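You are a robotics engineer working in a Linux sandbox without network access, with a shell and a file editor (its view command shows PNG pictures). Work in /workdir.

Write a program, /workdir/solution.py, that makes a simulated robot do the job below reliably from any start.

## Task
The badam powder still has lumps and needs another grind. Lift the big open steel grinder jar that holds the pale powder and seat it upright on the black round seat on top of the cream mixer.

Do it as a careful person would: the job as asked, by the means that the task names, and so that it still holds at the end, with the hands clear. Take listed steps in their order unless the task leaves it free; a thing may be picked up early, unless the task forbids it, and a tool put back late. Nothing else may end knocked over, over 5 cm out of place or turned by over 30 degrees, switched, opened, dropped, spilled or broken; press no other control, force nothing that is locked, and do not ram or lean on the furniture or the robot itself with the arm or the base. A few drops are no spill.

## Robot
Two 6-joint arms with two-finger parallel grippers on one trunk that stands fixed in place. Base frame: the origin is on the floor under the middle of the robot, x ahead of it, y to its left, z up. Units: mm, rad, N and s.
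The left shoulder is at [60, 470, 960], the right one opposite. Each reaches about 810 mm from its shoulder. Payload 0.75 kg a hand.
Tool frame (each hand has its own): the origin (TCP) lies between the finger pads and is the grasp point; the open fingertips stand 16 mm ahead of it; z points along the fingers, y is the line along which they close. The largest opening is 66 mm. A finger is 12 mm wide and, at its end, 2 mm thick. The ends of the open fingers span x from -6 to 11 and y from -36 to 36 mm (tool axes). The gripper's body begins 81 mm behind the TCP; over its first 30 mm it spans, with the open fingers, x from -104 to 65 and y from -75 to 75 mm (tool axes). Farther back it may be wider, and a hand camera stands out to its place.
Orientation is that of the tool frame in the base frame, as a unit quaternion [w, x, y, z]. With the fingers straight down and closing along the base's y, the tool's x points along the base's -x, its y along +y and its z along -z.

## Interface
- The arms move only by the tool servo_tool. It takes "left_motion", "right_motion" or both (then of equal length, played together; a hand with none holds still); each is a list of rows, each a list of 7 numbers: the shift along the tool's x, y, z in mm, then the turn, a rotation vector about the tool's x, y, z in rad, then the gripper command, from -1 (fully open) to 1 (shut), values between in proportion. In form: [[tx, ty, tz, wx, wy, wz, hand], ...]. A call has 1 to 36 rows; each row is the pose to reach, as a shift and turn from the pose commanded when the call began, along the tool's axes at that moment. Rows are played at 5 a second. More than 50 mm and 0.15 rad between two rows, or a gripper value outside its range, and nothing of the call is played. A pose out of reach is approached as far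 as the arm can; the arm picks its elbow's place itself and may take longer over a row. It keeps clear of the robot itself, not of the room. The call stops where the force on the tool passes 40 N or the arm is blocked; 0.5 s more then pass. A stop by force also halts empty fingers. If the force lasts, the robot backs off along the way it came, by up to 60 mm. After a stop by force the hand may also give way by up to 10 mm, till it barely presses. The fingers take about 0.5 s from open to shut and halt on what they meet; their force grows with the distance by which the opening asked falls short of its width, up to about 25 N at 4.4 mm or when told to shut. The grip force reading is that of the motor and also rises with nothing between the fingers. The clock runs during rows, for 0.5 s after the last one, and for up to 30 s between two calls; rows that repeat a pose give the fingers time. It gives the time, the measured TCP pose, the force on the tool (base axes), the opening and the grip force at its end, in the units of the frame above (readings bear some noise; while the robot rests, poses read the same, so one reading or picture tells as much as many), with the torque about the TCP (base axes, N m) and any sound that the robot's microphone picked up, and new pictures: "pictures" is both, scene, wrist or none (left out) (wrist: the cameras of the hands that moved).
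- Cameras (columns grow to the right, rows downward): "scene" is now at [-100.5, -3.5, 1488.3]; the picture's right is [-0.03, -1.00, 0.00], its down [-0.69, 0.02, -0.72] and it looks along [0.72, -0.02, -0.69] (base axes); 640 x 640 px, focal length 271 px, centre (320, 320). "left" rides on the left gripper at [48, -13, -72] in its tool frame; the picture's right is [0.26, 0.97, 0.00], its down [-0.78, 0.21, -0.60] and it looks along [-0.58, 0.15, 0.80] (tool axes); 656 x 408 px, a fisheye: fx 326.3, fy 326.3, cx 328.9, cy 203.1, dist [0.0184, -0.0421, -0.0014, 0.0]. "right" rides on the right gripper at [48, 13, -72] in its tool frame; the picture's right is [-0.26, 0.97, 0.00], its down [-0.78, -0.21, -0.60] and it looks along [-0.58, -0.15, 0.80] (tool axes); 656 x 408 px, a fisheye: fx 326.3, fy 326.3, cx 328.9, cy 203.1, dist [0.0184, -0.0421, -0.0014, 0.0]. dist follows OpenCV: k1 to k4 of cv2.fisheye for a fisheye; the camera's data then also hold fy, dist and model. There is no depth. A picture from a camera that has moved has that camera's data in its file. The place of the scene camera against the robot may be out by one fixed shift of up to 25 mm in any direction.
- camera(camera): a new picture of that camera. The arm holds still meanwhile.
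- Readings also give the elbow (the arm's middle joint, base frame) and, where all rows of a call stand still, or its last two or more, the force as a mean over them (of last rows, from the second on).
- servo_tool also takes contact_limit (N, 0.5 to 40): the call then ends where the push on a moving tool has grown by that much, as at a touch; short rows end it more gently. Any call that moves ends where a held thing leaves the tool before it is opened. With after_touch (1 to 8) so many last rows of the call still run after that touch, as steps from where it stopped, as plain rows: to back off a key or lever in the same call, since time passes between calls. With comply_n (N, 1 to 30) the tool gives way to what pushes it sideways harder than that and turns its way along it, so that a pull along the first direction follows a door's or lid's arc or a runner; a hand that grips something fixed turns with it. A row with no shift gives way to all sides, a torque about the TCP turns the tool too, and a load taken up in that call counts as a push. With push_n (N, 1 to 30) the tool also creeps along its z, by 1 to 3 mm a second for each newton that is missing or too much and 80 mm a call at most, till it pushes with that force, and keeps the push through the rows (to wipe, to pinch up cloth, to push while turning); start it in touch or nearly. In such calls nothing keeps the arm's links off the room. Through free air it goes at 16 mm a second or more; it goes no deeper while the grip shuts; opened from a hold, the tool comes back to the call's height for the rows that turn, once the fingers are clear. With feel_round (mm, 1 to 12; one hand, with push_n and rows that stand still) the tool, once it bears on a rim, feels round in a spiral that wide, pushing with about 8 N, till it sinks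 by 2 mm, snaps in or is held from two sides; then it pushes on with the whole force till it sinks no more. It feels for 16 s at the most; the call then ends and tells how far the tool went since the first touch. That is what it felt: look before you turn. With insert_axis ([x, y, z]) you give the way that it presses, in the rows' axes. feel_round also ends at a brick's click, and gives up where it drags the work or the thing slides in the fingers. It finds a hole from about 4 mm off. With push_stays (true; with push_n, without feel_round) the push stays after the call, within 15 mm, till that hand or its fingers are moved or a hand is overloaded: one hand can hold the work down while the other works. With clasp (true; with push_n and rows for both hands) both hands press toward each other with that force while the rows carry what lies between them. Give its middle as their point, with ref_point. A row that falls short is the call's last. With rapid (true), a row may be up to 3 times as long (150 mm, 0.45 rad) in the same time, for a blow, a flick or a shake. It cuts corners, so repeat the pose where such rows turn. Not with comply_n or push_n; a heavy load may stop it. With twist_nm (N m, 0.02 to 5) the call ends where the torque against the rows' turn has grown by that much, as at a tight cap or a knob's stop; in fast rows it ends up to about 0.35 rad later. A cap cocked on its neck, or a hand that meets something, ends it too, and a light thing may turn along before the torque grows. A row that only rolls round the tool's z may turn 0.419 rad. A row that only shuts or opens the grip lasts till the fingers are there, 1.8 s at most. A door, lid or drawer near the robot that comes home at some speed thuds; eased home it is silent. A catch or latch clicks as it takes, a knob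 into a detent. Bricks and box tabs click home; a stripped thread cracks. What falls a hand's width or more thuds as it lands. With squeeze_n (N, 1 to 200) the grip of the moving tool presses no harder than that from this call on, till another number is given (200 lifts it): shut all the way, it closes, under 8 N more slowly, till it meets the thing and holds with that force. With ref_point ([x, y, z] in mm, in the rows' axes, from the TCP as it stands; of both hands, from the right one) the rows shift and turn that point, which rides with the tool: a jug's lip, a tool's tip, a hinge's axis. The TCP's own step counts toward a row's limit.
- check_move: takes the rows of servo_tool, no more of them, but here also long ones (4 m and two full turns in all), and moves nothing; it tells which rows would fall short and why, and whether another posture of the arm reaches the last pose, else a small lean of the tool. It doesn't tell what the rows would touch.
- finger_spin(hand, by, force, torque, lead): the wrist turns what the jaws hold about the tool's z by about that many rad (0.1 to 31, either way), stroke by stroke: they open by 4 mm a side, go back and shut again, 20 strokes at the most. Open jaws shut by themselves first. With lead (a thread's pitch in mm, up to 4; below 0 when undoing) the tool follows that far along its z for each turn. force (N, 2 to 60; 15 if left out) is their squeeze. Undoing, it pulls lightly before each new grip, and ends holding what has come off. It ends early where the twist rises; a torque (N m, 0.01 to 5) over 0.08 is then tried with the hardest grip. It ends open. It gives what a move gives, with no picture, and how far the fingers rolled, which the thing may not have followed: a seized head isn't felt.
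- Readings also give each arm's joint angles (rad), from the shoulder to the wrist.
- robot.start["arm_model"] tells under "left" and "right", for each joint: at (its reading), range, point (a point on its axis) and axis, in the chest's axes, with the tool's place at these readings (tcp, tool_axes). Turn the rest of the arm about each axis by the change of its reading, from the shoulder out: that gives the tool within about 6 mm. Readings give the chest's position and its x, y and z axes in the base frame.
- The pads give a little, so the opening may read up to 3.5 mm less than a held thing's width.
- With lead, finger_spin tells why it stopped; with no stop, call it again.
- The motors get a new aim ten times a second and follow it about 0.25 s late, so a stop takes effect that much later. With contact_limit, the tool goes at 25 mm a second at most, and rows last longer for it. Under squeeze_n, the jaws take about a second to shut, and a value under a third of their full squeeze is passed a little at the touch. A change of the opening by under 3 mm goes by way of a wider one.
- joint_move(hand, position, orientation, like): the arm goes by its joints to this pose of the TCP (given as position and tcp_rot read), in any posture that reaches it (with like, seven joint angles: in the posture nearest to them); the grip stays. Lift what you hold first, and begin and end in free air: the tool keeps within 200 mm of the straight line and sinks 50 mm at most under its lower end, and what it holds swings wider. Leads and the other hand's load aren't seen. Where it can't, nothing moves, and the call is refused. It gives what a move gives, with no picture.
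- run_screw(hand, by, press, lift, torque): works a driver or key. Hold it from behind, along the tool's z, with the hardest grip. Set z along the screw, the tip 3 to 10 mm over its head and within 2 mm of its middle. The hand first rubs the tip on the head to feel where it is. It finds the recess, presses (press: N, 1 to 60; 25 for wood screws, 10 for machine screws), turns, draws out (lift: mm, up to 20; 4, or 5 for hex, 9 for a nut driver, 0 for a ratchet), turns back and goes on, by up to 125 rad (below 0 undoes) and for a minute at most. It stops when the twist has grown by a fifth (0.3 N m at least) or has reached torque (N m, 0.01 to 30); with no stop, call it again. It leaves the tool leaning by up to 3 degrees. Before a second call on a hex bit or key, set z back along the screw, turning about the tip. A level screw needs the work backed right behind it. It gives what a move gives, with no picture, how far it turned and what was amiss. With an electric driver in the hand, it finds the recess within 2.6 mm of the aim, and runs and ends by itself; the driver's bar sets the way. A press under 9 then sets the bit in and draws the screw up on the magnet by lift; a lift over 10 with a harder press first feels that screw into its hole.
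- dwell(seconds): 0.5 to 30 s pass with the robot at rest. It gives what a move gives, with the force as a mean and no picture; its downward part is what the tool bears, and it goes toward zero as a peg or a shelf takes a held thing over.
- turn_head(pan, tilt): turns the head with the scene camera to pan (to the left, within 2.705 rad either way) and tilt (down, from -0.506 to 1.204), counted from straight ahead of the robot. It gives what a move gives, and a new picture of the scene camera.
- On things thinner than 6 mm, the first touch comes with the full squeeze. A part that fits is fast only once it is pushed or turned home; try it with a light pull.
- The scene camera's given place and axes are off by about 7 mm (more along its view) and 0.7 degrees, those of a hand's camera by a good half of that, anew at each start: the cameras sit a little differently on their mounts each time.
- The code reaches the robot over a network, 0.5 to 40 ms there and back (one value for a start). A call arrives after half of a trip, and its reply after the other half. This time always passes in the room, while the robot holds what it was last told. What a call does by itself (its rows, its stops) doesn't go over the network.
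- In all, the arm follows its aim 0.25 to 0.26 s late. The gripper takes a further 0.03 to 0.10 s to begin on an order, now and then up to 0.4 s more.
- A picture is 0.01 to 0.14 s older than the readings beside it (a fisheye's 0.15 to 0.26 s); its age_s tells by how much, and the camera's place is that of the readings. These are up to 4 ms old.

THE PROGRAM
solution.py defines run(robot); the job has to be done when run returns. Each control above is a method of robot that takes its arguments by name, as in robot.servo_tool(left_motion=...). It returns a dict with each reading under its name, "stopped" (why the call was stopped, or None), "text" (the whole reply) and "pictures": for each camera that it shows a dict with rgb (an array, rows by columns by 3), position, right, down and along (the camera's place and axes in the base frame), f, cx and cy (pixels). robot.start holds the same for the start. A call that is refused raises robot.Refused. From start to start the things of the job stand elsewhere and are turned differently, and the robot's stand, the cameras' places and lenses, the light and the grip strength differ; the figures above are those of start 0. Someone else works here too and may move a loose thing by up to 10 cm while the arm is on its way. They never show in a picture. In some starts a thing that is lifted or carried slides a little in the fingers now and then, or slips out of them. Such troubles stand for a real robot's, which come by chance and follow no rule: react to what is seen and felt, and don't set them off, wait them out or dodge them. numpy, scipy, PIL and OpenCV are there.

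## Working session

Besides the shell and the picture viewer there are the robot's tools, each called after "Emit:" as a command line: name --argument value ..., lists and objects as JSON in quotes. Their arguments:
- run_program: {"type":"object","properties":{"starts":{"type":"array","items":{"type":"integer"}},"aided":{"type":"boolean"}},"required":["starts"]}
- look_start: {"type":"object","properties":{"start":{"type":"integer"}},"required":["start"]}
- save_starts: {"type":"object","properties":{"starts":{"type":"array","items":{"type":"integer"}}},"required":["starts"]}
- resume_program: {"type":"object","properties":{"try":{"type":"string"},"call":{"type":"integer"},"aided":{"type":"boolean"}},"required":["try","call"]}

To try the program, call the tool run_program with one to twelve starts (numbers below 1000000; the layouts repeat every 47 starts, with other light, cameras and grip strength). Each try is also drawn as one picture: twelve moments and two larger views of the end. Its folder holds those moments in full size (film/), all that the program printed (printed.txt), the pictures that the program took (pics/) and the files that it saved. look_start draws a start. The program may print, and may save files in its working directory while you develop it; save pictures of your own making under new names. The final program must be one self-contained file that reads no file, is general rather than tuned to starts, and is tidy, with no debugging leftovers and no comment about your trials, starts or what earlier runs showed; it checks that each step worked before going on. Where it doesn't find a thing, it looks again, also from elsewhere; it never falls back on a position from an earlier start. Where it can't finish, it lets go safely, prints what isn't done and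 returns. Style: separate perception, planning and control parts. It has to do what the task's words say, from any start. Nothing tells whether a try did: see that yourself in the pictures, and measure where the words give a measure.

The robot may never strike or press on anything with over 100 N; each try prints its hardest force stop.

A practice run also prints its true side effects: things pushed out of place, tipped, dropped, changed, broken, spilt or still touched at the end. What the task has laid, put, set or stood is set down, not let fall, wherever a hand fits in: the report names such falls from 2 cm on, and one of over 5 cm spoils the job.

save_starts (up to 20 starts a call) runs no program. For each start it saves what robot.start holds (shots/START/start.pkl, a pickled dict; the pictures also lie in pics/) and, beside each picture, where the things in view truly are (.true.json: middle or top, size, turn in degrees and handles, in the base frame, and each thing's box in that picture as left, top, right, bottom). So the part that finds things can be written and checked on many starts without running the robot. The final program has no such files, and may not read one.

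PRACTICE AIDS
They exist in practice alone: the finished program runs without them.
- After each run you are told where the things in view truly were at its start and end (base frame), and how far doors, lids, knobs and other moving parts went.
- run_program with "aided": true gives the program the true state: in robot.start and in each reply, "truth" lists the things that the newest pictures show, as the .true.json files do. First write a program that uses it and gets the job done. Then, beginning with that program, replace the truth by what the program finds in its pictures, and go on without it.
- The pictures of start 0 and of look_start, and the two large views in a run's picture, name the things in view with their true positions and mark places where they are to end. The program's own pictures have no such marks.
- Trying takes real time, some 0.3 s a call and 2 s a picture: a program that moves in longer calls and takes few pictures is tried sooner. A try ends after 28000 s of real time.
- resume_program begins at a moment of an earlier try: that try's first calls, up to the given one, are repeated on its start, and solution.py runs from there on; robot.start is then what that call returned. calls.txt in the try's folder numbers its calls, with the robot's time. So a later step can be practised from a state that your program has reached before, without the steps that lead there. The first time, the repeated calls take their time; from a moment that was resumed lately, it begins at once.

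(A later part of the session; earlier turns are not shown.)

```bash
cd /workdir; ls runs | tail -5; wc -l src/*.py; cat src/p0_base.py src/p1a_core.py
```

```text
022_start3
023_start2
024_start9
025_start17
025_start2
   89 src/aided_job.py
   90 src/p0_base.py
  149 src/p1a_core.py
  178 src/p1b_models.py
  223 src/p2_plan.py
  167 src/p3_control.py
  267 src/p4_job.py
   39 src/p5_debug.py
 1202 total
"""Seat the big open grinder jar on the mixer.

The jar is pinched by its rim. It is about as heavy as a hand can bear, so it is first slid over the
table to where the left arm is strong enough, then lifted, lined up with the seat by eye and lowered.
Units are mm, N and degrees, except for joint angles and rotation vectors (rad).
"""
from collections import namedtuple

import cv2
import numpy as np
from scipy import ndimage
from scipy.spatial.transform import Rotation

# ======================================================================================================
# Shapes and geometry
# ======================================================================================================

TABLE_Z, TABLE_APRON = 760.0, 15.0
RIM_RADIUS, RIM_BEAD, RIM_HEIGHT, FOOT_RADIUS = 65.0, 1.7, 144.5, 70.0
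HANDLE_REACH, HANDLE_HALF_WIDTH = 123.0, 10.0
SKIRT_PROFILE = np.array([[67.7, -0.3], [68.7, 10.0], [64.2, 25.0], [60.6, 42.0], [57.9, 66.0], [56.2, 76.8]])
JAR_WEIGHT = 8.3

MIXER_HALF_WIDTH, MIXER_CORNER, MIXER_SQUARENESS = 96.0, 45.0, 3.5
MIXER_PROFILE = np.array([[94.8, -119.9], [95.0, -115.0], [93.5, -75.0], [89.7, -35.0], [80.3, -2.0]])
SEAT_HEIGHT, BOSS_HEIGHT = 150.0, 23.0
RIM_Z, SEAT_Z = TABLE_Z + RIM_HEIGHT, TABLE_Z + SEAT_HEIGHT
UP = np.array([0.0, 0.0, 1.0])

Body = namedtuple("Body", "origin axes")
Jar = namedtuple("Jar", "xy handle")
Mixer = namedtuple("Mixer", "xy yaw")


class Trouble(Exception):
    """A step did not work."""


def heading(degrees):
    a = np.radians(degrees)
    return np.stack([np.cos(a), np.sin(a), np.zeros_like(a)], -1)


def bearing(v):
    return np.degrees(np.arctan2(v[..., 1], v[..., 0]))


def wrap(degrees):
    return (degrees + 180.0) % 360.0 - 180.0


def norm(v):
    return np.linalg.norm(v, axis=-1)


def at_height(xy, z):
    return np.array([xy[0], xy[1], z], float)


def turn(rotvec):
    return Rotation.from_rotvec(rotvec).as_matrix()


def yawed(degrees):
    return turn(UP * np.radians(degrees))


def rotvec_of(matrix):
    return Rotation.from_matrix(matrix).as_rotvec()


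def righting(axis):
    """The smallest turn that brings an axis upright, as a rotation vector."""
    across = np.cross(axis, UP)
    return across * np.arctan2(norm(across), axis[2]) / (norm(across) + 1e-12)


def tilt_of(body):
    return np.degrees(norm(righting(body.axes[:, 2])))


def orthonormal(matrix):
    u, _, v = np.linalg.svd(matrix)
    return u @ v


def tool_axes(toward, lean):
    """Fingers leaning from straight down toward a heading, closing level across it."""
    return yawed(toward) @ turn([0.0, -np.radians(lean), 0.0]) @ np.diag([-1.0, 1.0, -1.0])


# ======================================================================================================
# Perception
# ======================================================================================================

Edges = namedtuple("Edges", "points along brighter")    # model contour, its tangents, its bright side
Survey = namedtuple("Survey", "jar_xy jar_from_mixer mixer_yaw front_room handle_evidence")

# Where the open fingers may show in the left camera's picture; the right camera's is its mirror image.
OPEN_FINGERS = ([(0, 135), (232, 98), (236, 150), (165, 290), (115, 408), (0, 408)],
                [(408, 172), (432, 146), (560, 245), (656, 262), (656, 408), (430, 408)])


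class View:
    """One picture and the camera that took it."""

    def __init__(self, picture, hand=None):
        self.rgb = np.sqrt(np.asarray(picture["rgb"], np.float32)[..., :3] / 255.0)
        red, green, blue = cv2.split(cv2.GaussianBlur(self.rgb, (0, 0), 1.0))
        self.redness = (red - green) / (red + green + blue + 0.05)
        self.position = np.array(picture["position"], float)
        self.axes = orthonormal(np.array([picture["right"], picture["down"], picture["along"]], float).T)
        self.focal, self.centre = picture["f"], np.array([picture["cx"], picture["cy"]])
        self.distortion = picture.get("dist")
        self.grey = cv2.GaussianBlur(self.rgb.mean(-1), (0, 0), 0.7)
        self.grey /= np.percentile(self.grey, 95)
        self.usable = np.zeros(self.grey.shape, np.float32)
        self.usable[2:-2, 2:-2] = 1.0
        if hand:
            rows, columns = np.indices(self.grey.shape)
            self.usable[np.hypot(columns - self.centre[0], rows - self.centre[1]) > 0.97 * self.focal] = 0.0
            for outline in np.array(OPEN_FINGERS, np.int32):
                if hand == "right":
                    outline[:, 0] = self.grey.shape[1] - outline[:, 0]
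                cv2.fillPoly(self.usable, [outline], 0.0)

    def anchor(self, seen, known):
        """Correct the camera's pose so that a body seen in one pose is in its known one."""
        rotation = known.axes @ seen.axes.T
        self.position, self.axes = known.origin + rotation @ (self.position - seen.origin), rotation @ self.axes
        return self

    def project(self, points):
        local = (points - self.position) @ self.axes
        if self.distortion is None:
            return self.centre + self.focal * local[..., :2] / np.maximum(local[..., 2:], 1.0)
        radius = norm(local[..., :2]) + 1e-9
        angle = np.arctan2(radius, local[..., 2])
        angle = angle * (1.0 + sum(k * angle ** (2 * i + 2) for i, k in enumerate(self.distortion)))
        return self.centre + self.focal * local[..., :2] * (angle / radius)[..., None]

    @staticmethod
    def sample(image, pixels):
        return ndimage.map_coordinates(image, [pixels[..., 1], pixels[..., 0]], order=1, cval=0.0)

    def trace(self, edges):
        """The pixels of a contour and its normals in the picture, toward the bright side."""
        pixels = self.project(edges.points)
        tangents = self.project(edges.points + 0.2 * edges.along) - pixels
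        normals = tangents[..., ::-1] * [1.0, -1.0] / (norm(tangents)[..., None] + 1e-9)
        side = np.sum(normals * (self.project(edges.points + 0.2 * edges.brighter) - pixels), -1)
        return pixels, normals * np.sign(side)[..., None]

    def find_edges(self, pixels, normals, reach):
        """How far along each normal the best step from dark to bright lies, and how strong it is."""
        offsets = np.arange(-reach - 1.5, reach + 1.6, 0.5)
        probes = pixels[:, None] + offsets[:, None] * normals[:, None]
        profile = self.sample(self.grey, probes)
        steps = (profile[:, 4:] - profile[:, :-4]) * self.sample(self.usable, probes)[:, 2:-2]
        offsets = offsets[2:-2]
        best = 1 + np.argmax((steps * np.exp(-0.4 * (offsets / reach) ** 2))[:, 1:-1], 1)
        before, peak, after = (steps[np.arange(len(best)), best + k] for k in (-1, 0, 1))
        nudge = np.clip(0.5 * (before - after) / np.minimum(before - 2.0 * peak + after, -1e-6), -1.0, 1.0)
        return offsets[best] + 0.5 * nudge, np.where(peak >= np.maximum(before, after) - 0.01, peak, 0.0)


def join(*contours):
    return Edges(*(np.concatenate(parts) for parts in zip(*contours)))


def placed(body, edges):
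    return Edges(body.origin + edges.points @ body.axes.T, edges.along @ body.axes.T, edges.brighter @ body.axes.T)


def eye_in(body, view):
    return (view.position - body.origin) @ body.axes


def moved(body, change):
    return Body(body.origin + change[:3], turn(change[3:]) @ body.axes)


def shift_search(view, outline, body, reach, keep=3):
    """Slide a body's outline over the picture; returns the best placings."""
    pixels, normals = view.trace(placed(body, outline(eye_in(body, view))))
    smooth = cv2.GaussianBlur(view.grey, (0, 0), 2.0)
    slopes = [np.gradient(smooth, axis=axis) * view.usable for axis in (1, 0)]
    steps = np.arange(-reach, reach + 1, 2.0)
    shifts = np.stack(np.meshgrid(steps, steps), -1)
    probes = pixels + shifts[:, :, None]
    slope = sum(view.sample(image, probes) * normals[:, k] for k, image in enumerate(slopes))
    score = np.clip(slope, -0.01, 0.03).mean(-1)
    peaks = np.argwhere(score == ndimage.maximum_filter(score, 5))
    middle = body.origin + outline(eye_in(body, view)).points.mean(0) @ body.axes.T
    gain = (view.project(middle + np.eye(3)) - view.project(middle)).T
    return [Body(body.origin + np.linalg.pinv(gain) @ shifts[tuple(peak)], body.axes)
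            for peak in sorted(peaks, key=lambda peak: -score[tuple(peak)])[:keep]]


def fit_body(views, outline, body, prior, spread, reaches, weakest=0.04):
    """Move a body till its outline lies on the pictures' edges. The prior is where it is expected, give or
    take the spread (3 shifts in mm, 3 turns in degrees). Returns the body and the share of the outline met."""
    firmness = np.diag(1.0 / np.r_[spread[:3], np.radians(spread[3:])] ** 2)
    nudges = np.diag([0.2] * 3 + [0.002] * 3)
    for reach in reaches:
        gains, misses, weights, seen = [], [], [], []
        for view in views:
            edges = outline(eye_in(body, view))
            pixels, normals = view.trace(placed(body, edges))
            miss, strength = view.find_edges(pixels, normals, reach)
            gains.append(np.stack([np.sum((view.project(placed(moved(body, d), edges).points) - pixels) * normals, -1)
                                   / d.sum() for d in nudges], -1))
            misses.append(miss)
            weights.append(np.clip(strength / weakest - 1.0, 0.0, 1.0))
            seen.append(view.sample(view.usable, pixels) > 0.5)
        gains, misses, weights, seen = (np.concatenate(parts) for parts in (gains, misses, weights, seen))
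        to_prior = np.r_[prior.origin - body.origin, rotvec_of(prior.axes @ body.axes.T)]
        change, scale = np.zeros(6), max(0.5, reach / 4.0)
        for _ in range(6):
            trust = weights / (1.0 + ((misses - gains @ change) / scale) ** 2) ** 2 / (2.0 * scale) ** 2
            change = np.linalg.solve((gains.T * trust) @ gains + firmness, (gains.T * trust) @ misses + firmness @ to_prior)
        body = moved(body, change)
    met = (weights > 0.0) & (np.abs(misses - gains @ change) < 1.2)
    return body, met.sum() / max(seen.sum(), 0.4 * len(seen))



def best_fit(views, outline, expected, spread, reach, least_met, name):
    """Search up to reach pixels round an expected pose, and nearer and farther, for the pose in which most
    of the outline is met."""
    sight = expected.origin - views[0].position
    seeds = [seed for farther in (0.0, -0.05, 0.05, -0.1, 0.1, -0.16, 0.16)
             for seed in shift_search(views[0], outline, Body(expected.origin + farther * sight, expected.axes), reach)]
    body, met = max((fit_body(views, outline, seed, expected, spread, (10, 7, 5, 3, 2, 2)) for seed in seeds),
                    key=lambda fit: fit[1] - 0.02 * norm((fit[0].origin - expected.origin) / spread[:3]) ** 2)
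    DBG.update(met=met)
    if met < least_met:
        raise Trouble("%s is not seen where it should be" % name)
    return body
```

```bash
cd /workdir; cat src/p1b_models.py src/p2_plan.py
```

```text
def ring(radius, z, angles):
    """Points of a level circle, with its tangents and outward directions."""
    out = heading(angles)
    return radius * out + z * UP, np.cross(UP, out), out


def squircle(half_width, z, angles):
    """The same for a level cut through the mixer, a square with rounded corners."""
    unit = heading(angles)
    unit /= (np.abs(unit) ** MIXER_SQUARENESS).sum(-1, keepdims=True) ** (1.0 / MIXER_SQUARENESS)
    out = np.sign(unit) * np.abs(unit) ** (MIXER_SQUARENESS - 1.0)
    out /= norm(out)[:, None]
    return half_width * unit + z * UP, np.cross(UP, out), out


def facing(eye, points, normals):
    return np.sum((eye - points) * normals, -1) / norm(eye - points)


def wall_levels(profile, count):
    """Radius, height and inward slope along a profile's wall, without its two ends."""
    radii, heights = profile[1:-1].T
    z = np.linspace(heights[0], heights[-1], count)
    slopes = np.interp(z, (heights[1:] + heights[:-1]) / 2.0, -np.diff(radii) / np.diff(heights))
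    return zip(np.interp(z, heights, radii), z, slopes)


def mixer_outline(eye):
    """From the middle of the seat: the cream body's edges to its teal foot and black top, and its flanks."""
    contours = []
    for level, brighter in ((MIXER_PROFILE[0], UP), (MIXER_PROFILE[-1], -UP)):
        points, along, out = squircle(*level, np.arange(0.0, 360.0, 4.0))
        near = facing(eye, points, out) > 0.2
        contours.append(Edges(points[near], along[near], np.tile(brighter, (near.sum(), 1))))
    for half_width, z, slope in wall_levels(MIXER_PROFILE, 14):
        points, _, out = squircle(half_width, z, np.arange(0.0, 360.0, 0.5))
        front = facing(eye, points, out + slope * UP) > 0.0
        flank = front != np.roll(front, 1)
        contours.append(Edges(points[flank], UP - slope * out[flank], -out[flank]))
    return join(*contours)


def skirt_outline(eye):
    """From the middle of the jar's foot: the dark skirt's lower edge, upper edge and flanks."""
    contours = []
    for level, brighter in ((SKIRT_PROFILE[0], -UP), (SKIRT_PROFILE[-1], UP)):
        points, along, _ = ring(*level, bearing(eye) + np.arange(-72.0, 73.0, 4.0))
        contours.append(Edges(points, along, np.tile(brighter, (len(points), 1))))
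    for radius, z, slope in wall_levels(SKIRT_PROFILE, 16):
        aside = np.degrees(np.arccos(np.clip((radius - slope * (eye[2] - z)) / norm(eye[:2]), -1.0, 1.0)))
        points, _, out = ring(radius, z, bearing(eye) + np.array([-aside, aside]))
        contours.append(Edges(points, UP - slope * out, out))
    return join(*contours)


def rim_outline(eye):
    """From the middle of the jar's mouth: the outer edge of its bright rolled rim."""
    points, along, out = ring(RIM_RADIUS - RIM_BEAD, -RIM_BEAD, np.arange(0.0, 360.0, 3.0))
    across = np.cross(along, eye - points)
    across *= (np.sign(np.sum(across * out, -1)) / norm(across))[:, None]
    return Edges(points + RIM_BEAD * across, along, -across)


def disc(radius, z):
    return np.concatenate([ring(radius * share, z, np.arange(0.0, 360.0, 30.0))[0] for share in (0.4, 0.75, 1.0)])


def table_grid():
    xs, ys = np.meshgrid(np.arange(240.0, 850.0, 6.0), np.arange(-450.0, 480.0, 6.0))
    return np.stack([xs.ravel(), ys.ravel(), np.zeros(xs.size)], -1)


def shades(view, places, points, spun=False):
    """The brightness at points round each place; spun points have their x toward the camera."""
    if spun:
        toward = heading(bearing(view.position - places))[:, None]
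        points = points[:, :1] * toward + points[:, 1:2] * np.cross(UP, toward) + points[:, 2:] * UP
    return view.sample(view.grey, view.project(places[:, None] + points))


def along_sight(view, point, z):
    """Where the line of sight to a point crosses a known height."""
    return (view.position + (point - view.position) * (z - view.position[2]) / (point[2] - view.position[2]))[:2]


def spot_rim(view):
    """Search the table for a pale, open mouth above a dark skirt."""
    places = table_grid() + TABLE_Z * UP
    skirt = np.concatenate([ring(*level, np.arange(-60.0, 61.0, 15.0))[0] for level in SKIRT_PROFILE[1:-1]])
    score = (np.minimum(shades(view, places, disc(50.0, RIM_HEIGHT)), 0.9).mean(1)
             - 0.5 * shades(view, places, ring(80.0, RIM_HEIGHT, np.arange(0.0, 360.0, 15.0))[0]).mean(1)
             - np.median(shades(view, places, skirt, spun=True), 1))
    guess = Body(places[np.argmax(score)] + RIM_HEIGHT * UP, np.eye(3))
    rim, met = fit_body([view], rim_outline, guess, guess, (25, 25, 25, 1, 1, 1), (4, 3, 2, 2))
    DBG.update(score=score.max(), met=met)
    if score.max() < 0.3 or met < 0.55:
        raise Trouble("the jar is not in sight")
    return rim


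def spot_mixer(view):
    """Search the table for a cream body between a black top and a dark foot."""
    places, front = table_grid() + SEAT_Z * UP, np.arange(-45.0, 46.0, 15.0)
    wall = np.concatenate([ring(100.0, z, front)[0] for z in (-30.0, -65.0, -100.0)])
    score = (np.minimum(shades(view, places, wall, spun=True), 0.9).mean(1)
             - shades(view, places, disc(75.0, 0.0)).mean(1)
             - 0.5 * shades(view, places, ring(105.0, -140.0, front)[0], spun=True).mean(1))
    guesses = [Body(places[np.argmax(score)], yawed(yaw)) for yaw in (0.0, -30.0, 30.0)]
    body, met = max((fit_body([view], mixer_outline, guess, guess, (30, 30, 30, 1, 1, 20), (6, 4, 3, 2, 2))
                     for guess in guesses), key=lambda fit: fit[1])
    DBG.update(mscore=score.max(), mmet=met)
    if score.max() < 0.2 or met < 0.6:
        raise Trouble("the mixer is not in sight")
    return body


def front_room(view, mixer):
    """How far the red-brown table reaches from the mixer's middle toward the robot."""
    room, aside = np.meshgrid(np.arange(120.0, 420.0, 3.0), np.arange(-330.0, 60.0, 10.0))
    pixels = view.project(mixer.origin - np.stack([room, -aside, np.full(room.shape, SEAT_HEIGHT)], -1))
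    wood = np.median(view.sample(view.redness, pixels), 0)
    return room[0, np.argmax(np.cumsum(wood - 0.5 * np.median(wood[:25])))] - TABLE_APRON


def handle_evidence(view, rim):
    """For each heading, how much the picture shows a black handle there. What the jar hides, or what lies
    in front of its dark skirt, tells nothing."""
    bars = np.array([[r, 0.0, -8.0] for r in range(72, 114, 4)]
                    + [[r, 0.0, z] for r in (66.0, 112.0) for z in range(-50, -10, 8)])
    points = np.einsum("aij,pj->api", turn(np.radians(np.arange(360.0))[:, None] * UP), bars)
    sight = eye_in(rim, view) - points

    def crosses_jar(heights):
        crossings = [points + sight * (z - points[..., 2:]) / sight[..., 2:] for z in heights]
        return np.any([(norm(at[..., :2]) < RIM_RADIUS - 2.0) & ((z > points[..., 2]) | (z < -70.0))
                       for z, at in zip(heights, crossings)], 0)

    def look(image, local):
        return view.sample(image, view.project(rim.origin + local @ rim.axes.T))

    wood = np.percentile(look(view.redness, ring(170.0, -RIM_HEIGHT, np.arange(0.0, 360.0, 3.0))[0]), 70)
    black = np.clip(1.3 - 1.3 * look(view.redness, points) / wood, 0.0, 1.0) * (look(view.grey, points) < 0.62)
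    telling = ~crosses_jar(np.arange(0.0, -RIM_HEIGHT, -12.0)) & (look(view.usable, points) > 0.5)
    return ndimage.gaussian_filter1d((telling * (black - 0.5)).mean(1), 2.0, mode="wrap")


def survey_table(view):
    """What the head camera tells. It is trusted for the jar's place against the mixer, less for their own."""
    mixer, rim = spot_mixer(view), spot_rim(view)
    jar_from_mixer = along_sight(view, rim.origin, mixer.origin[2] + RIM_Z - SEAT_Z) - mixer.origin[:2]
    return Survey(along_sight(view, rim.origin, RIM_Z), jar_from_mixer, bearing(mixer.axes[:, 0]),
                  front_room(view, mixer), handle_evidence(view, rim))


def handle_heading(evidence):
    """The best heading, or None while another is nearly as likely."""
    best = int(np.argmax(evidence))
    rival = evidence[np.abs(wrap(np.arange(360.0) - best)) > 30.0].max()
    DBG.update(hbest=evidence[best], hrival=rival)
    return wrap(float(best)) if evidence[best] > max(rival, 0.05) + 0.1 else None


def find_rim(view, xy, reach):
    """The rim of the standing jar in a hand's picture."""
    return best_fit([view], rim_outline, Body(at_height(xy, RIM_Z), np.eye(3)), (30, 30, 15, 4, 4, 1), reach,
                    0.5, "the jar's rim")


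def find_seat(view, mixer):
    return best_fit([view], mixer_outline, Body(at_height(mixer.xy, SEAT_Z), yawed(mixer.yaw)),
                    (30, 30, 25, 4, 4, 4), 50, 0.6, "the mixer")


def find_foot(views, expected, reach, leeway):
    """The jar's foot and axis, from its skirt in pictures from the side."""
    return best_fit(views, skirt_outline, expected, (leeway, leeway, 20, 8, 8, 1), reach, 0.4, "the jar's skirt")

# ======================================================================================================
# Planning
# ======================================================================================================

UPPER_ARM, FOREARM, HAND_LENGTH = 306.0, 300.0, 200.0
PINCH_RADIUS = 63.0
PINCH_ROLL = 4.0                        # outward roll of the hand that lays the fingers along the wall
DROOP = 9.0                             # how far the lifted jar's weight prises it round in the fingers
CARRY_LEAN = 20.0                       # with more lean the hanging jar tips in the fingers
EASY_SPAN, MAX_SPAN = 545.0, 598.0      # from shoulder to wrist
MAX_LIFT_LOAD = 42.0                    # sag of the shoulder (mrad) beyond which it may not rise
CLEARANCE = 20.0
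HAND_POINTS = np.array([[x * wide, y * out, z]
                        for wide, out, z in ((9, 36, 16), (15, 50, -20), (20, 65, -55))
                        for x in (-1, 1) for y in (-1, 1)]
                       + [[x, y, -81] for x in (-104, -20, 65) for y in (-75, 0, 75)]
                       + [[65, y, -55] for y in (-35, 35)], float)

Pinch = namedtuple("Pinch", "angle side lean")
Slide = namedtuple("Slide", "hand pinch path turns carry")


def pinch_depth(lean):
    """A leaning finger goes less deep, or its thick part would come down on the rim."""
    return 27.0 - 0.4 * lean


def pinch_pose(rim, pinch, turned=0.0):
    """The tool's pose with one finger inside the rim (given by its centre) and one outside."""
    angle = pinch.angle + turned
    out = heading(angle)
    axes = turn(np.cross(UP, out) * np.radians(PINCH_ROLL)) @ tool_axes(angle + 90.0 * pinch.side, pinch.lean)
    return rim + PINCH_RADIUS * out - pinch_depth(pinch.lean) * UP, axes


def backed_off(position, axes, above_rim):
    """The place along the tool's axis where the fingertips of a pinch pose are above the rim."""
    steepness = -axes[2, 2]
    return position - axes[:, 2] * (16.0 + (pinch_depth(np.degrees(np.arccos(steepness))) + above_rim) / steepness)


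def wrist_offset(shoulder, position, axes):
    return position - HAND_LENGTH * axes[:, 2] - shoulder


def shoulder_sag(elbow_radius, wrist_radius, load_moment):
    """How far (mrad) the shoulder gives under the arm and a load (N mm)."""
    return 0.035 * elbow_radius + 0.04 * wrist_radius + 0.0051 * load_moment


def lift_load(shoulder, rim, position, axes):
    wrist = wrist_offset(shoulder, position, axes)
    rise = np.arctan2(wrist[2], norm(wrist[:2])) + np.arccos(min(1.0, norm(wrist) / (UPPER_ARM + FOREARM)))
    return shoulder_sag(UPPER_ARM * np.cos(rise), norm(wrist[:2]), JAR_WEIGHT * norm((rim - shoulder)[:2]))


def gap_to_mixer(mixer, xy):
    d = np.abs((xy - mixer.xy) @ yawed(mixer.yaw)[:2, :2]) - (MIXER_HALF_WIDTH - MIXER_CORNER)
    return norm(np.maximum(d, 0.0)) + np.minimum(d.max(-1), 0.0) - MIXER_CORNER


def jar_gap(mixer, path, handles):
    """Room between the mixer and the jar with its handle, at each point of a path."""
    tips = path + HANDLE_REACH * heading(handles)[..., :2]
    return np.minimum(gap_to_mixer(mixer, path) - FOOT_RADIUS, gap_to_mixer(mixer, tips) - HANDLE_HALF_WIDTH)


def hand_gap(mixer, position, axes):
    points = position + HAND_POINTS @ axes.T
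    above = points[:, 2] - SEAT_Z
    beside_boss = np.maximum(norm(points[:, :2] - mixer.xy) - FOOT_RADIUS, above - BOSS_HEIGHT)
    return min(np.maximum(gap_to_mixer(mixer, points[:, :2]), above).min(), beside_boss.min())


def clear_of_handle(pinch, handle):
    """A leaning hand needs more room behind the pinch than ahead of it."""
    ahead = wrap(handle - pinch.angle) * pinch.side
    return ahead > 42.0 or ahead < -(45.0 if pinch.lean <= CARRY_LEAN else 95.0)


def pinch_options(shoulder, jar, mixer, leans, max_span):
    """Reachable pinches with a cost for each."""
    rim = at_height(jar.xy, RIM_Z)
    options = []
    for lean in leans:
        for side in (-1, 1):
            for aside in range(10, 101, 10):
                pinch = Pinch(bearing(shoulder - rim) + side * aside, side, lean)
                position, axes = pinch_pose(rim, pinch)
                span = max(norm(wrist_offset(shoulder, p, axes))
                           for p in (position, backed_off(position, axes, 25.0)))
                if span < max_span and clear_of_handle(pinch, jar.handle) and hand_gap(mixer, position, axes) > 12.0:
                    near_handle = max(0.0, 65.0 - abs(wrap(jar.handle - pinch.angle))) / 15.0
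                    options.append((max(0.0, span - EASY_SPAN) / 8.0 + lean / 20.0 + near_handle, pinch))
    return options


def slide_options(jar, mixer, goals):
    """Free ways over the table to the goals, curving round the mixer and turning the jar as needed."""
    t = np.linspace(0.0, 1.0, 25)[:, None]
    needed = np.minimum(CLEARANCE, jar_gap(mixer, jar.xy, np.array(jar.handle)) - 2.0 + 40.0 * t[:, 0] ** 2)
    options = []
    for goal in goals:
        corner = np.array([goal[0], jar.xy[1]])
        for turned in (0, -15, 15, -30, 30, -45, 45, -60, 60):
            for bend in (0.0, 0.5, 1.0):
                via = (1.0 - bend) * (jar.xy + goal) / 2.0 + bend * corner
                path = (1.0 - t) ** 2 * jar.xy + 2.0 * t * (1.0 - t) * via + t ** 2 * goal
                turns = turned * t[:, 0]
                gap = jar_gap(mixer, path, jar.handle + turns)
                if np.all(gap > needed):
                    tight = max(0.0, 2.0 * CLEARANCE - gap[8:].min()) / 8.0
                    options.append((abs(turned) / 25.0 + tight + bend / 4.0, path, turns))
                    break
    return options


def cheapest_slide(hand, shoulder, mixer, pinches, slides, end_cost, carry):
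    """The best pair of pinch and way along which the hand itself stays clear, as (cost, slide)."""
    ranked = []
    for pinch_cost, pinch in pinches:
        for slide_cost, path, turns in slides:
            extra = end_cost(pinch, path[-1], turns[-1])
            if extra is not None:
                ranked.append((pinch_cost + slide_cost + extra, Slide(hand, pinch, path, turns, carry)))
    for cost, slide in sorted(ranked, key=lambda item: item[0]):
        poses = [pinch_pose(at_height(xy, RIM_Z), slide.pinch, turned)
                 for xy, turned in zip(slide.path[::3], slide.turns[::3])]
        if all(hand_gap(mixer, *pose) > 10.0 and norm(wrist_offset(shoulder, *pose)) < MAX_SPAN for pose in poses):
            return cost, slide
    return np.inf, None


def spots(mixer, edge_x, shoulder, nearest, farthest):
    """Places on the table in front of the mixer's right side, within a range from the left shoulder."""
    grid = [np.array([edge_x + ahead, mixer.xy[1] - aside])
            for ahead in (60, 70, 80, 100, 120) for aside in range(90, 300, 15)]
    return [xy for xy in grid if nearest < norm(xy - shoulder[:2]) < farthest]


def plan_slide(shoulders, jar, mixer, edge_x):
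    """Slide the jar to where the left hand can lift it, or else to where that hand can take it over."""
    left = shoulders["left"]

    def lift_cost(pinch, goal, turned):
        rim = at_height(goal, RIM_Z)
        load = lift_load(left, rim, *pinch_pose(rim, pinch, turned))
        aside = wrap(pinch.angle + turned - bearing(left - rim)) * pinch.side
        near_edge = max(0.0, edge_x + 80.0 - goal[0]) / 15.0
        return max(0.0, load - 36.0) / 1.5 + near_edge if load < MAX_LIFT_LOAD and -20.0 < aside < 100.0 else None

    cost, slide = cheapest_slide("left", left, mixer, pinch_options(left, jar, mixer, [CARRY_LEAN], 568.0),
                                 slide_options(jar, mixer, spots(mixer, edge_x, left, 400.0, 520.0)), lift_cost, True)
    if slide:
        return slide

    choices = []
    slides = slide_options(jar, mixer, spots(mixer, edge_x + 30.0, left, 560.0, 610.0))
    for hand, shoulder in shoulders.items():
        def handover_cost(pinch, goal, turned):
            span = norm(wrist_offset(shoulder, *pinch_pose(at_height(goal, RIM_Z), pinch, turned)))
            pushing = 1.0 - np.cos(np.radians(pinch.angle - bearing(goal - jar.xy)))
            return max(0.0, span - EASY_SPAN) / 8.0 + pushing

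        pinches = pinch_options(shoulder, jar, mixer, [20.0, 30.0, 40.0, 50.0], MAX_SPAN)
        choices.append(cheapest_slide(hand, shoulder, mixer, pinches, slides, handover_cost, False))
    cost, slide = min(choices, key=lambda item: item[0])
    if slide is None:
        raise Trouble("neither hand can get at the jar's rim")
    return slide


def park_pose(hand):
    side = 1.0 if hand == "left" else -1.0
    return np.array([290.0, 350.0 * side, 1110.0]), tool_axes(-30.0 * side, 0.0)


def jar_view_pose(shoulder, xy):
    """From here the hand's camera sees the whole jar just beyond the fingertips."""
    toward, distance = bearing(xy - shoulder[:2]), norm(xy - shoulder[:2])
    radius = min(distance - 130.0, 480.0)
    position = at_height(shoulder[:2], RIM_Z + 160.0) + radius * heading(toward)
    return position, tool_axes(toward, np.interp(distance - radius, [130.0, 330.0], [15.0, 42.0]))


def side_view_pose(xy, toward):
    """From here the right hand's camera sees a place between its fingers, from the table up to a carried jar."""
    return at_height(xy, SEAT_Z + 55.0) - 280.0 * heading(toward), tool_axes(toward + 6.0, 47.0)


def seating_turn(shoulder, mixer, slide):
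    """How far to turn the jar on its way to the seat, so that the arm need not stretch."""
    return wrap(bearing(shoulder[:2] - mixer.xy) + 32.0 * slide.pinch.side - slide.pinch.angle - slide.turns[-1])


class Hold:
    """How the jar rides in a hand, from the tool's pose and the jar's at one moment."""

    def __init__(self, pose, jar):
        position, axes = pose
        self.foot, self.axis = (jar.origin - position) @ axes, jar.axes[:, 2] @ axes
        self.upright_axes = turn(righting(jar.axes[:, 2])) @ axes

    @property
    def bite(self):
        """How far the rim is above the tool's centre point."""
        return RIM_HEIGHT + self.foot @ self.axis

    def jar_at(self, pose):
        position, axes = pose
        return Body(position + axes @ self.foot, turn(-righting(axes @ self.axis)))

    def pose_for(self, foot, turned=0.0):
        """The tool's pose that has the jar upright with its foot at a point."""
        axes = yawed(turned) @ self.upright_axes
        return foot - axes @ self.foot, axes

    def drooping(self, pose):
        """The hold to be expected once the jar hangs in the fingers."""
        jar, position = self.jar_at(pose), pose[0]
        droop = turn(-np.cross(UP, heading(bearing(position - jar.origin))) * np.radians(DROOP))
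        return Hold(pose, Body(position + droop @ (jar.origin - position), droop @ jar.axes))
```

```bash
cd /workdir; cat src/p3_control.py src/p4_job.py
```

```text
# ======================================================================================================
# Control
# ======================================================================================================


class Chain:
    """Kinematics of one arm, from the robot's own model."""

    def __init__(self, start, hand):
        model = start["arm_model"][hand]
        chest, origin = np.array(start["chest axes"]).T, np.array(start["chest position"])
        self.active = [i for i, (low, high) in enumerate(model["range"]) if high > low]
        self.home = np.array(model["at"])[self.active]
        self.limits = np.array(model["range"])[self.active].T
        self.points = np.array(model["point"])[self.active] @ chest.T + origin
        axes = np.array(model["axis"])[self.active] @ chest.T
        self.axes = axes / norm(axes)[:, None]
        self.tcp = chest @ model["tcp"] + origin
        self.tool = orthonormal(chest @ np.array(model["tool_axes"]).T)
        self.shoulder = self.points[1]

    def forward(self, joints):
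        """The tool's position, its axes and the Jacobian."""
        rotation, shift, axes, points = np.eye(3), np.zeros(3), [], []
        for axis, point, step in zip(self.axes, self.points, turn(self.axes * (joints - self.home)[:, None])):
            axes.append(rotation @ axis)
            points.append(rotation @ point + shift)
            shift = shift + rotation @ (point - step @ point)
            rotation = rotation @ step
        position = rotation @ self.tcp + shift
        jacobian = np.vstack([np.cross(axes, position - np.array(points)).T, np.array(axes).T])
        return position, rotation @ self.tool, jacobian

    def inverse(self, position, axes, joints):
        weights = np.array([1.0, 1.0, 1.0, 200.0, 200.0, 200.0])
        for _ in range(60):
            at, rotation, jacobian = self.forward(joints)
            miss = np.r_[position - at, rotvec_of(axes @ rotation.T)] * weights
            jacobian = jacobian * weights[:, None]
            step = np.linalg.solve(jacobian.T @ jacobian + 25.0 * np.eye(6), jacobian.T @ miss)
            joints = np.clip(joints + step * min(1.0, 0.3 / (np.abs(step).max() + 1e-9)), *self.limits)
            if np.abs(step).max() < 1e-4:
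                break
        if norm(miss) > 4.0:
            raise Trouble("a pose is out of reach")
        return joints


class Arm:
    """Moves one soft arm, leading each joint by what gravity and friction will take away."""

    def __init__(self, robot, hand, readings):
        self.robot, self.hand, self.readings = robot, hand, readings
        self.chain = Chain(robot.start, hand)
        self.grip, self.load, self.trim = -1.0, 0.0, np.zeros(6)
        self.aim = self.joints + self.lead(self.joints, 0.0, 0.0)

    @property
    def joints(self):
        return np.array(self.readings[self.hand + "_joint angles"])[self.chain.active]

    @property
    def pose(self):
        return self.chain.forward(self.joints)[:2]

    @property
    def opening(self):
        return self.readings[self.hand + "_grip_width"]

    def lead(self, joints, directions, load):
        jacobian = self.chain.forward(joints)[2]
        tool = -jacobian[2, 1]
        elbow, wrist = tool + jacobian[2, 2], tool + jacobian[2, 4] * np.cos(joints[3])
        gravity = np.array([0.0, -shoulder_sag(elbow, wrist, load * tool), -(0.022 + 0.0028 * load) * (tool - elbow),
                            0.0, 0.007 * load * jacobian[2, 4], 0.0])
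        friction = np.array([2.0, 9.5 + 0.37 * abs(gravity[1]), 4.0, 3.0, 3.0, 3.0])
        return (gravity + directions * friction) / 1000.0 + self.trim

    def send(self, aims):
        """Play joint aims as rows; returns why the call was stopped, or None."""
        origin, frame, _ = self.chain.forward(self.aim)
        rows = []
        for aim in aims:
            position, axes, _ = self.chain.forward(aim)
            rows.append([float(v) for v in (*(position - origin) @ frame, *rotvec_of(frame.T @ axes), self.grip)])
        reply = self.robot.servo_tool(pictures="none", **{self.hand + "_motion": rows})
        self.readings.update(reply)
        self.aim = aims[-1]
        if reply["stopped"]:
            self.aim = self.joints + self.lead(self.joints, np.eye(6)[1], self.load) - self.trim
        return reply["stopped"]

    def follow(self, path, load):
        """Run through joint angles while the load changes to the one given, then ease off the friction."""
        reached, directions, aims = self.joints, np.zeros(6), [self.aim]
        for i, joints in enumerate(path):
            ahead = path[min(i + 2, len(path) - 1)] - reached
            directions = np.where(np.abs(ahead) > 0.002, np.sign(ahead), directions * (i >= len(path) - 2))
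            reached = np.where(directions * (joints - reached) > 0.0, joints, reached)
            aims.append(joints + self.lead(joints, directions, np.interp(i + 1, [0, 4], [self.load, load])))
        self.load = load
        aims += [aims[-1]] * 2 + [path[-1] + self.lead(path[-1], 0.0, load)] * 2
        rows = []
        for a, b in zip(aims, aims[1:]):
            (p, r, _), (q, s, _) = self.chain.forward(a), self.chain.forward(b)
            parts = int(max(norm(q - p) / 45.0, norm(rotvec_of(r.T @ s)) / 0.135)) + 1
            rows += [a + (b - a) * (k + 1) / parts for k in range(parts)]
        for first in range(0, len(rows), 36):
            stopped = self.send(rows[first:first + 36])
            if stopped:
                return stopped
        return None

    def joint_path(self, poses, step):
        joints, (position, axes), path = self.joints, self.pose, []
        for goal, goal_axes in poses:
            rotvec = rotvec_of(axes.T @ goal_axes)
            parts = int(max(norm(goal - position) / step, norm(rotvec) / (0.003 * step))) + 1
            for share in np.arange(1, parts + 1) / parts:
                joints = self.chain.inverse(position + (goal - position) * share, axes @ turn(rotvec * share), joints)
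                path.append(joints)
            position, axes = goal, goal_axes
        return path

    def through(self, poses, step=25.0, load=None):
        """Go through tool poses, step mm a row. Friction alone can trip the force stop, so go on after
        a stop for as long as the arm makes headway."""
        load = self.load if load is None else load
        idle = 0
        while idle < 3:
            before = self.pose[0]
            path = self.joint_path(poses, step)
            stopped = self.follow(path, load)
            if not stopped:
                return path[-1]
            if self.grip > 0.0 and not self.holds():
                raise Trouble("the jar left the fingers")
            nearest = int(np.argmin([norm(position - self.pose[0]) for position, _ in poses]))
            poses = poses[min(nearest + 1, len(poses) - 1):] if nearest else poses
            idle += 1 if norm(poses[-1][0] - before) - norm(poses[-1][0] - self.pose[0]) < 5.0 else 0.25
        raise Trouble("the %s arm is held up (%s)" % (self.hand, stopped))

    def to(self, position, axes, step=25.0, load=None, tolerance=None):
        """Go to a pose in a straight line; with a tolerance, trim away what is left of the miss."""
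        joints = self.through([(position, axes)], step, load)
        for _ in range(2 if tolerance else 0):
            if norm(self.pose[0] - position) < tolerance:
                break
            self.trim = np.clip(self.trim + 0.7 * (joints - self.joints), -0.04, 0.04)
            joints = self.through([(position, axes)], step)

    def fingers(self, grip):
        self.grip = grip
        self.send([self.aim] * 6)

    def park(self):
        position, axes = park_pose(self.hand)
        if norm(position - self.pose[0]) > 30.0:
            self.to(position, axes, step=40.0)

    def holds(self):
        return 1.0 < self.opening < 14.0

    def picture(self):
        return View(self.robot.camera(camera=self.hand)["pictures"][self.hand], self.hand)



# ======================================================================================================
# The job
# ======================================================================================================

HEAD_POSES = ((0.15, 0.8), (-0.15, 0.9), (0.4, 0.7))
SEAT_VIEWS = (22.0, 58.0)               # headings of the right hand's looks at the seat
CARRY_Z, READY_Z = SEAT_Z + BOSS_HEIGHT + 35.0, SEAT_Z + BOSS_HEIGHT + 12.0     # heights of the jar's foot
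MAX_ROUNDS = 14


class Job:
    def __init__(self, robot):
        self.robot = robot
        readings = dict(robot.start)
        self.arms = {hand: Arm(robot, hand, readings) for hand in ("left", "right")}
        self.left, self.right = self.arms["left"], self.arms["right"]
        self.mixer = None
        self.busy_arm = None        # the arm whose fingers are at the rim
        self.hold = None
        self.stand = None           # where the jar's foot stood before it was lifted
        self.regrips = 0

    # ---- finding the jar

    def survey(self):
        for pan, tilt in HEAD_POSES:
            try:
                return survey_table(View(self.robot.turn_head(pan=pan, tilt=tilt)["pictures"]["scene"]))
            except Trouble as trouble:
                missing = trouble
        raise missing

    def see_rim(self, arm, xy, reach):
        """The rim as a hand sees it. It is known to be level, which shows how the hand truly leans.
        Returns the rim's centre, the turn from the hand's reading to its true lean, and the view."""
        view = arm.picture()
        rim = find_rim(view, xy, reach)
        levelling, position = turn(righting(rim.axes[:, 2])), arm.pose[0]
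        centre = position + levelling @ (rim.origin - position)
        NOTE("rim", arm, centre, levelling)
        return centre, levelling, view.anchor(rim, Body(centre, levelling @ rim.axes))

    def locate(self):
        """Find the jar, its handle, the mixer and the table's edge. Returns the jar and the edge's x."""
        for arm in self.arms.values():
            arm.park()
        survey = self.survey()
        evidence = survey.handle_evidence
        for arm in self.arms.values():
            arm.to(*jar_view_pose(arm.chain.shoulder, survey.jar_xy), step=40.0)
            centre, _, view = self.see_rim(arm, survey.jar_xy, 70)
            evidence = evidence + handle_evidence(view, Body(centre, np.eye(3)))
            handle = handle_heading(evidence)
            if handle is not None:
                break
            arm.park()
        else:
            handle = wrap(float(np.argmax(evidence)))
        if norm(self.survey().jar_xy - survey.jar_xy) > 6.0:
            raise Trouble("the jar was moved while it was looked for")
        self.mixer = Mixer(centre[:2] - survey.jar_from_mixer, survey.mixer_yaw)
        NOTE("located", Jar(centre[:2], handle), self.mixer, survey.front_room)
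        return Jar(centre[:2], handle), self.mixer.xy[0] - survey.front_room

    # ---- on the table

    def aim_at_rim(self, arm, jar, pinch):
        """Look at the rim from just above the pinch; returns its centre and the pose to pinch it in."""
        position, axes = pinch_pose(at_height(jar.xy, RIM_Z), pinch)
        for higher in (20.0, 50.0):
            arm.to(backed_off(position, axes, 25.0) + higher * UP, axes, step=35.0)
            try:
                centre, levelling, _ = self.see_rim(arm, jar.xy, 70)
                break
            except Trouble as trouble:
                missing = trouble
        else:
            raise missing
        if norm(centre[:2] - jar.xy) > 25.0 or abs(centre[2] - RIM_Z) > 20.0:
            raise Trouble("the jar is no longer where it was")
        self.mixer = Mixer(self.mixer.xy + 0.5 * (centre[:2] - jar.xy), self.mixer.yaw)
        return centre, (pinch_pose(centre, pinch)[0], levelling.T @ axes)

    def pinch(self, arm, jar, pinch):
        centre, (position, axes) = self.aim_at_rim(arm, jar, pinch)
        arm.to(backed_off(position, axes, 25.0), axes, step=15.0, tolerance=3.0)
        self.busy_arm = arm
        arm.to(position, axes, step=10.0)
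        NOTE("straddle", arm, position)
        if (position - arm.pose[0]) @ axes[:, 2] > 8.0:
            raise Trouble("the fingers did not get down over the rim")
        arm.fingers(1.0)
        if not arm.holds():
            raise Trouble("the fingers did not close on the rim")
        self.hold = Hold((position, axes), Body(centre - RIM_HEIGHT * UP, np.eye(3)))
        return centre - RIM_HEIGHT * UP

    def slide(self, arm, foot, slide):
        drift = np.outer(np.linspace(1.0, 0.5, len(slide.path)), foot[:2] - slide.path[0])
        poses = [self.hold.pose_for(at_height(xy, foot[2]), turned) for xy, turned in zip(slide.path + drift, slide.turns)]
        arm.through(poses[1:], step=16.0)
        NOTE("slid", arm, poses[-1][0])
        if not arm.holds() or norm(arm.pose[0] - poses[-1][0]) > 25.0:
            raise Trouble("the jar did not slide along")
        self.hold = Hold(poses[-1], self.hold.jar_at(poses[-1]))

    def let_go(self):
        """Open the fingers and draw them off the rim."""
        arm = self.busy_arm
        arm.load = 0.0
        arm.fingers(-1.0)
        position, axes = arm.pose
        arm.to(backed_off(position, axes, 30.0), axes, step=12.0)
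        self.busy_arm = self.hold = self.stand = None

    # ---- in the air

    def check_grip(self):
        if not self.left.holds():
            raise Trouble("the jar left the fingers")

    def see_jar(self, views, reach, leeway):
        """Measure the carried jar's pose and note how it now rides in the hand."""
        jar = find_foot(views, self.hold.jar_at(self.left.pose), reach, leeway)
        NOTE("jar", jar, self.hold.jar_at(self.left.pose), Hold(self.left.pose, jar).bite)
        self.hold = Hold(self.left.pose, jar)
        return jar

    def lift(self):
        """Raise the jar to carrying height while the right hand watches that it does not slide."""
        standing = Body(self.hold.jar_at(self.left.pose).origin, np.eye(3))
        self.right.to(*side_view_pose(standing.origin, 68.0), step=40.0)
        seen = find_foot([self.right.picture()], standing, 50, 25.0)
        NOTE("standing", seen, standing)
        least_bite = self.hold.bite - min(8.0 + 2.0 * self.regrips, 16.0)
        self.stand, self.hold = standing.origin, self.hold.drooping(self.left.pose)
        for z, tolerance in ((self.stand[2] + 25.0, None), (CARRY_Z, 6.0)):
            self.left.to(*self.hold.pose_for(at_height(self.stand, z)), step=13.0, load=JAR_WEIGHT, tolerance=tolerance)
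            self.check_grip()
            self.see_jar([self.right.picture().anchor(seen, standing)], 50, 15.0)
            if self.hold.bite < least_bite:
                self.regrips += 1
                raise Trouble("the jar slid in the fingers")

    def carry(self, slide):
        """Bring the jar over the seat, stopping a little short: the loaded arm moves best outward."""
        shoulder = self.left.chain.shoulder
        short = 5.0 * heading(bearing(shoulder[:2] - self.mixer.xy))
        self.right.park()
        self.left.through([self.hold.pose_for(at_height(self.stand, CARRY_Z)),
                           self.hold.pose_for(at_height(self.mixer.xy, CARRY_Z) + short,
                                              seating_turn(shoulder, self.mixer, slide))], step=14.0)
        self.check_grip()

    def set_down(self):
        """Take the jar back to where it stood and stand it there."""
        hold = Hold(self.left.pose, self.hold.jar_at(self.left.pose))
        foot = hold.jar_at(self.left.pose).origin
        if norm((foot - self.stand)[:2]) > 40.0:
            self.right.park()
            self.left.through([hold.pose_for(at_height(xy, CARRY_Z)) for xy in (foot, self.stand)], step=10.0)
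        self.left.to(*hold.pose_for(self.stand + 10.0 * UP), step=13.0)
        self.left.to(*hold.pose_for(self.stand - 8.0 * UP), step=5.0)
        self.left.to(*hold.pose_for(self.stand - 5.0 * UP), step=5.0, load=0.0)

    # ---- at the mixer

    def seat_views(self, headings):
        """Side pictures of the seat, each set right by the mixer in it."""
        views = []
        for toward in headings:
            position, axes = side_view_pose(self.mixer.xy, toward)
            if norm(position - self.right.pose[0]) > 20.0:
                self.right.to(position, axes, step=40.0)
            view = self.right.picture()
            views.append(view.anchor(find_seat(view, self.mixer), Body(self.seat, yawed(self.mixer.yaw))))
        return views

    @property
    def seat(self):
        return at_height(self.mixer.xy, SEAT_Z)

    def line_up(self):
        """Bring the jar's foot upright over the middle of the seat."""
        self.see_jar(self.seat_views(SEAT_VIEWS), 40, 20.0)
        for round_number in range(6):
            self.left.to(*self.hold.pose_for(at_height(self.seat, READY_Z)), step=5.0, tolerance=3.0)
            self.check_grip()
            jar = self.see_jar(self.seat_views(SEAT_VIEWS[-1:]), 20, 5.0)
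            if norm((jar.origin - self.seat)[:2]) < 3.0 + 0.6 * round_number and tilt_of(jar) < 4.0:
                return
        raise Trouble("the jar does not come to rest over the seat")

    def lower(self):
        """Lower the jar over the seat's boss; returns whether it went all the way down."""
        self.left.to(*self.hold.pose_for(self.seat - 4.0 * UP), step=4.0)
        jar = self.see_jar(self.seat_views(SEAT_VIEWS[-1:]), 30, 5.0)
        if jar.origin[2] > SEAT_Z + 12.0:
            return False
        self.left.to(*self.hold.pose_for(self.seat - 2.0 * UP), step=4.0, load=0.0)
        return True

    def put_on_seat(self):
        for _ in range(4):
            self.line_up()
            if self.lower():
                return self.let_go()
            self.left.to(*self.hold.pose_for(at_height(self.seat, CARRY_Z)), step=8.0)
            self.check_grip()
        raise Trouble("the jar does not go down on the seat")

    def is_seated(self):
        try:
            jar = find_foot(self.seat_views(SEAT_VIEWS[::-1]), Body(self.seat, np.eye(3)), 20, 8.0)
        except Trouble:
            return False
        NOTE("final", jar, Body(self.seat, np.eye(3)))
        return norm(jar.origin - self.seat) < 7.0 and tilt_of(jar) < 3.0

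    # ---- all in all

    def one_round(self):
        """Slide the jar nearer or, if the left hand can lift it, seat it. Returns whether it is seated."""
        jar, edge_x = self.locate()
        slide = plan_slide({hand: arm.chain.shoulder for hand, arm in self.arms.items()}, jar, self.mixer, edge_x)
        NOTE("plan", slide.hand, slide.pinch, slide.path[-1], slide.turns[-1], slide.carry)
        arm = self.arms[slide.hand]
        (self.right if arm is self.left else self.left).park()
        self.slide(arm, self.pinch(arm, jar, slide.pinch), slide)
        if not slide.carry:
            self.let_go()
            return False
        self.lift()
        self.carry(slide)
        self.put_on_seat()
        self.left.park()
        return self.is_seated()

    def make_safe(self):
        """Stand the jar down if it is in the air, and let go of it."""
        if self.stand is not None and self.left.opening > 1.0:
            self.set_down()
        if self.busy_arm:
            self.let_go()

    def run(self):
        last_trouble = "the jar is not on the seat"
        for _ in range(MAX_ROUNDS):
            try:
                if self.one_round():
                    self.right.park()
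                    return
            except Trouble as trouble:
                last_trouble = trouble
                print("Starting over: %s." % trouble)
                self.make_safe()
        raise Trouble(last_trouble)


def run(robot):
    try:
        Job(robot).run()
        print("The jar is seated on the mixer.")
    except (Trouble, robot.Refused) as trouble:
        print("Not done, the jar is not seated on the mixer: %s." % trouble)
```

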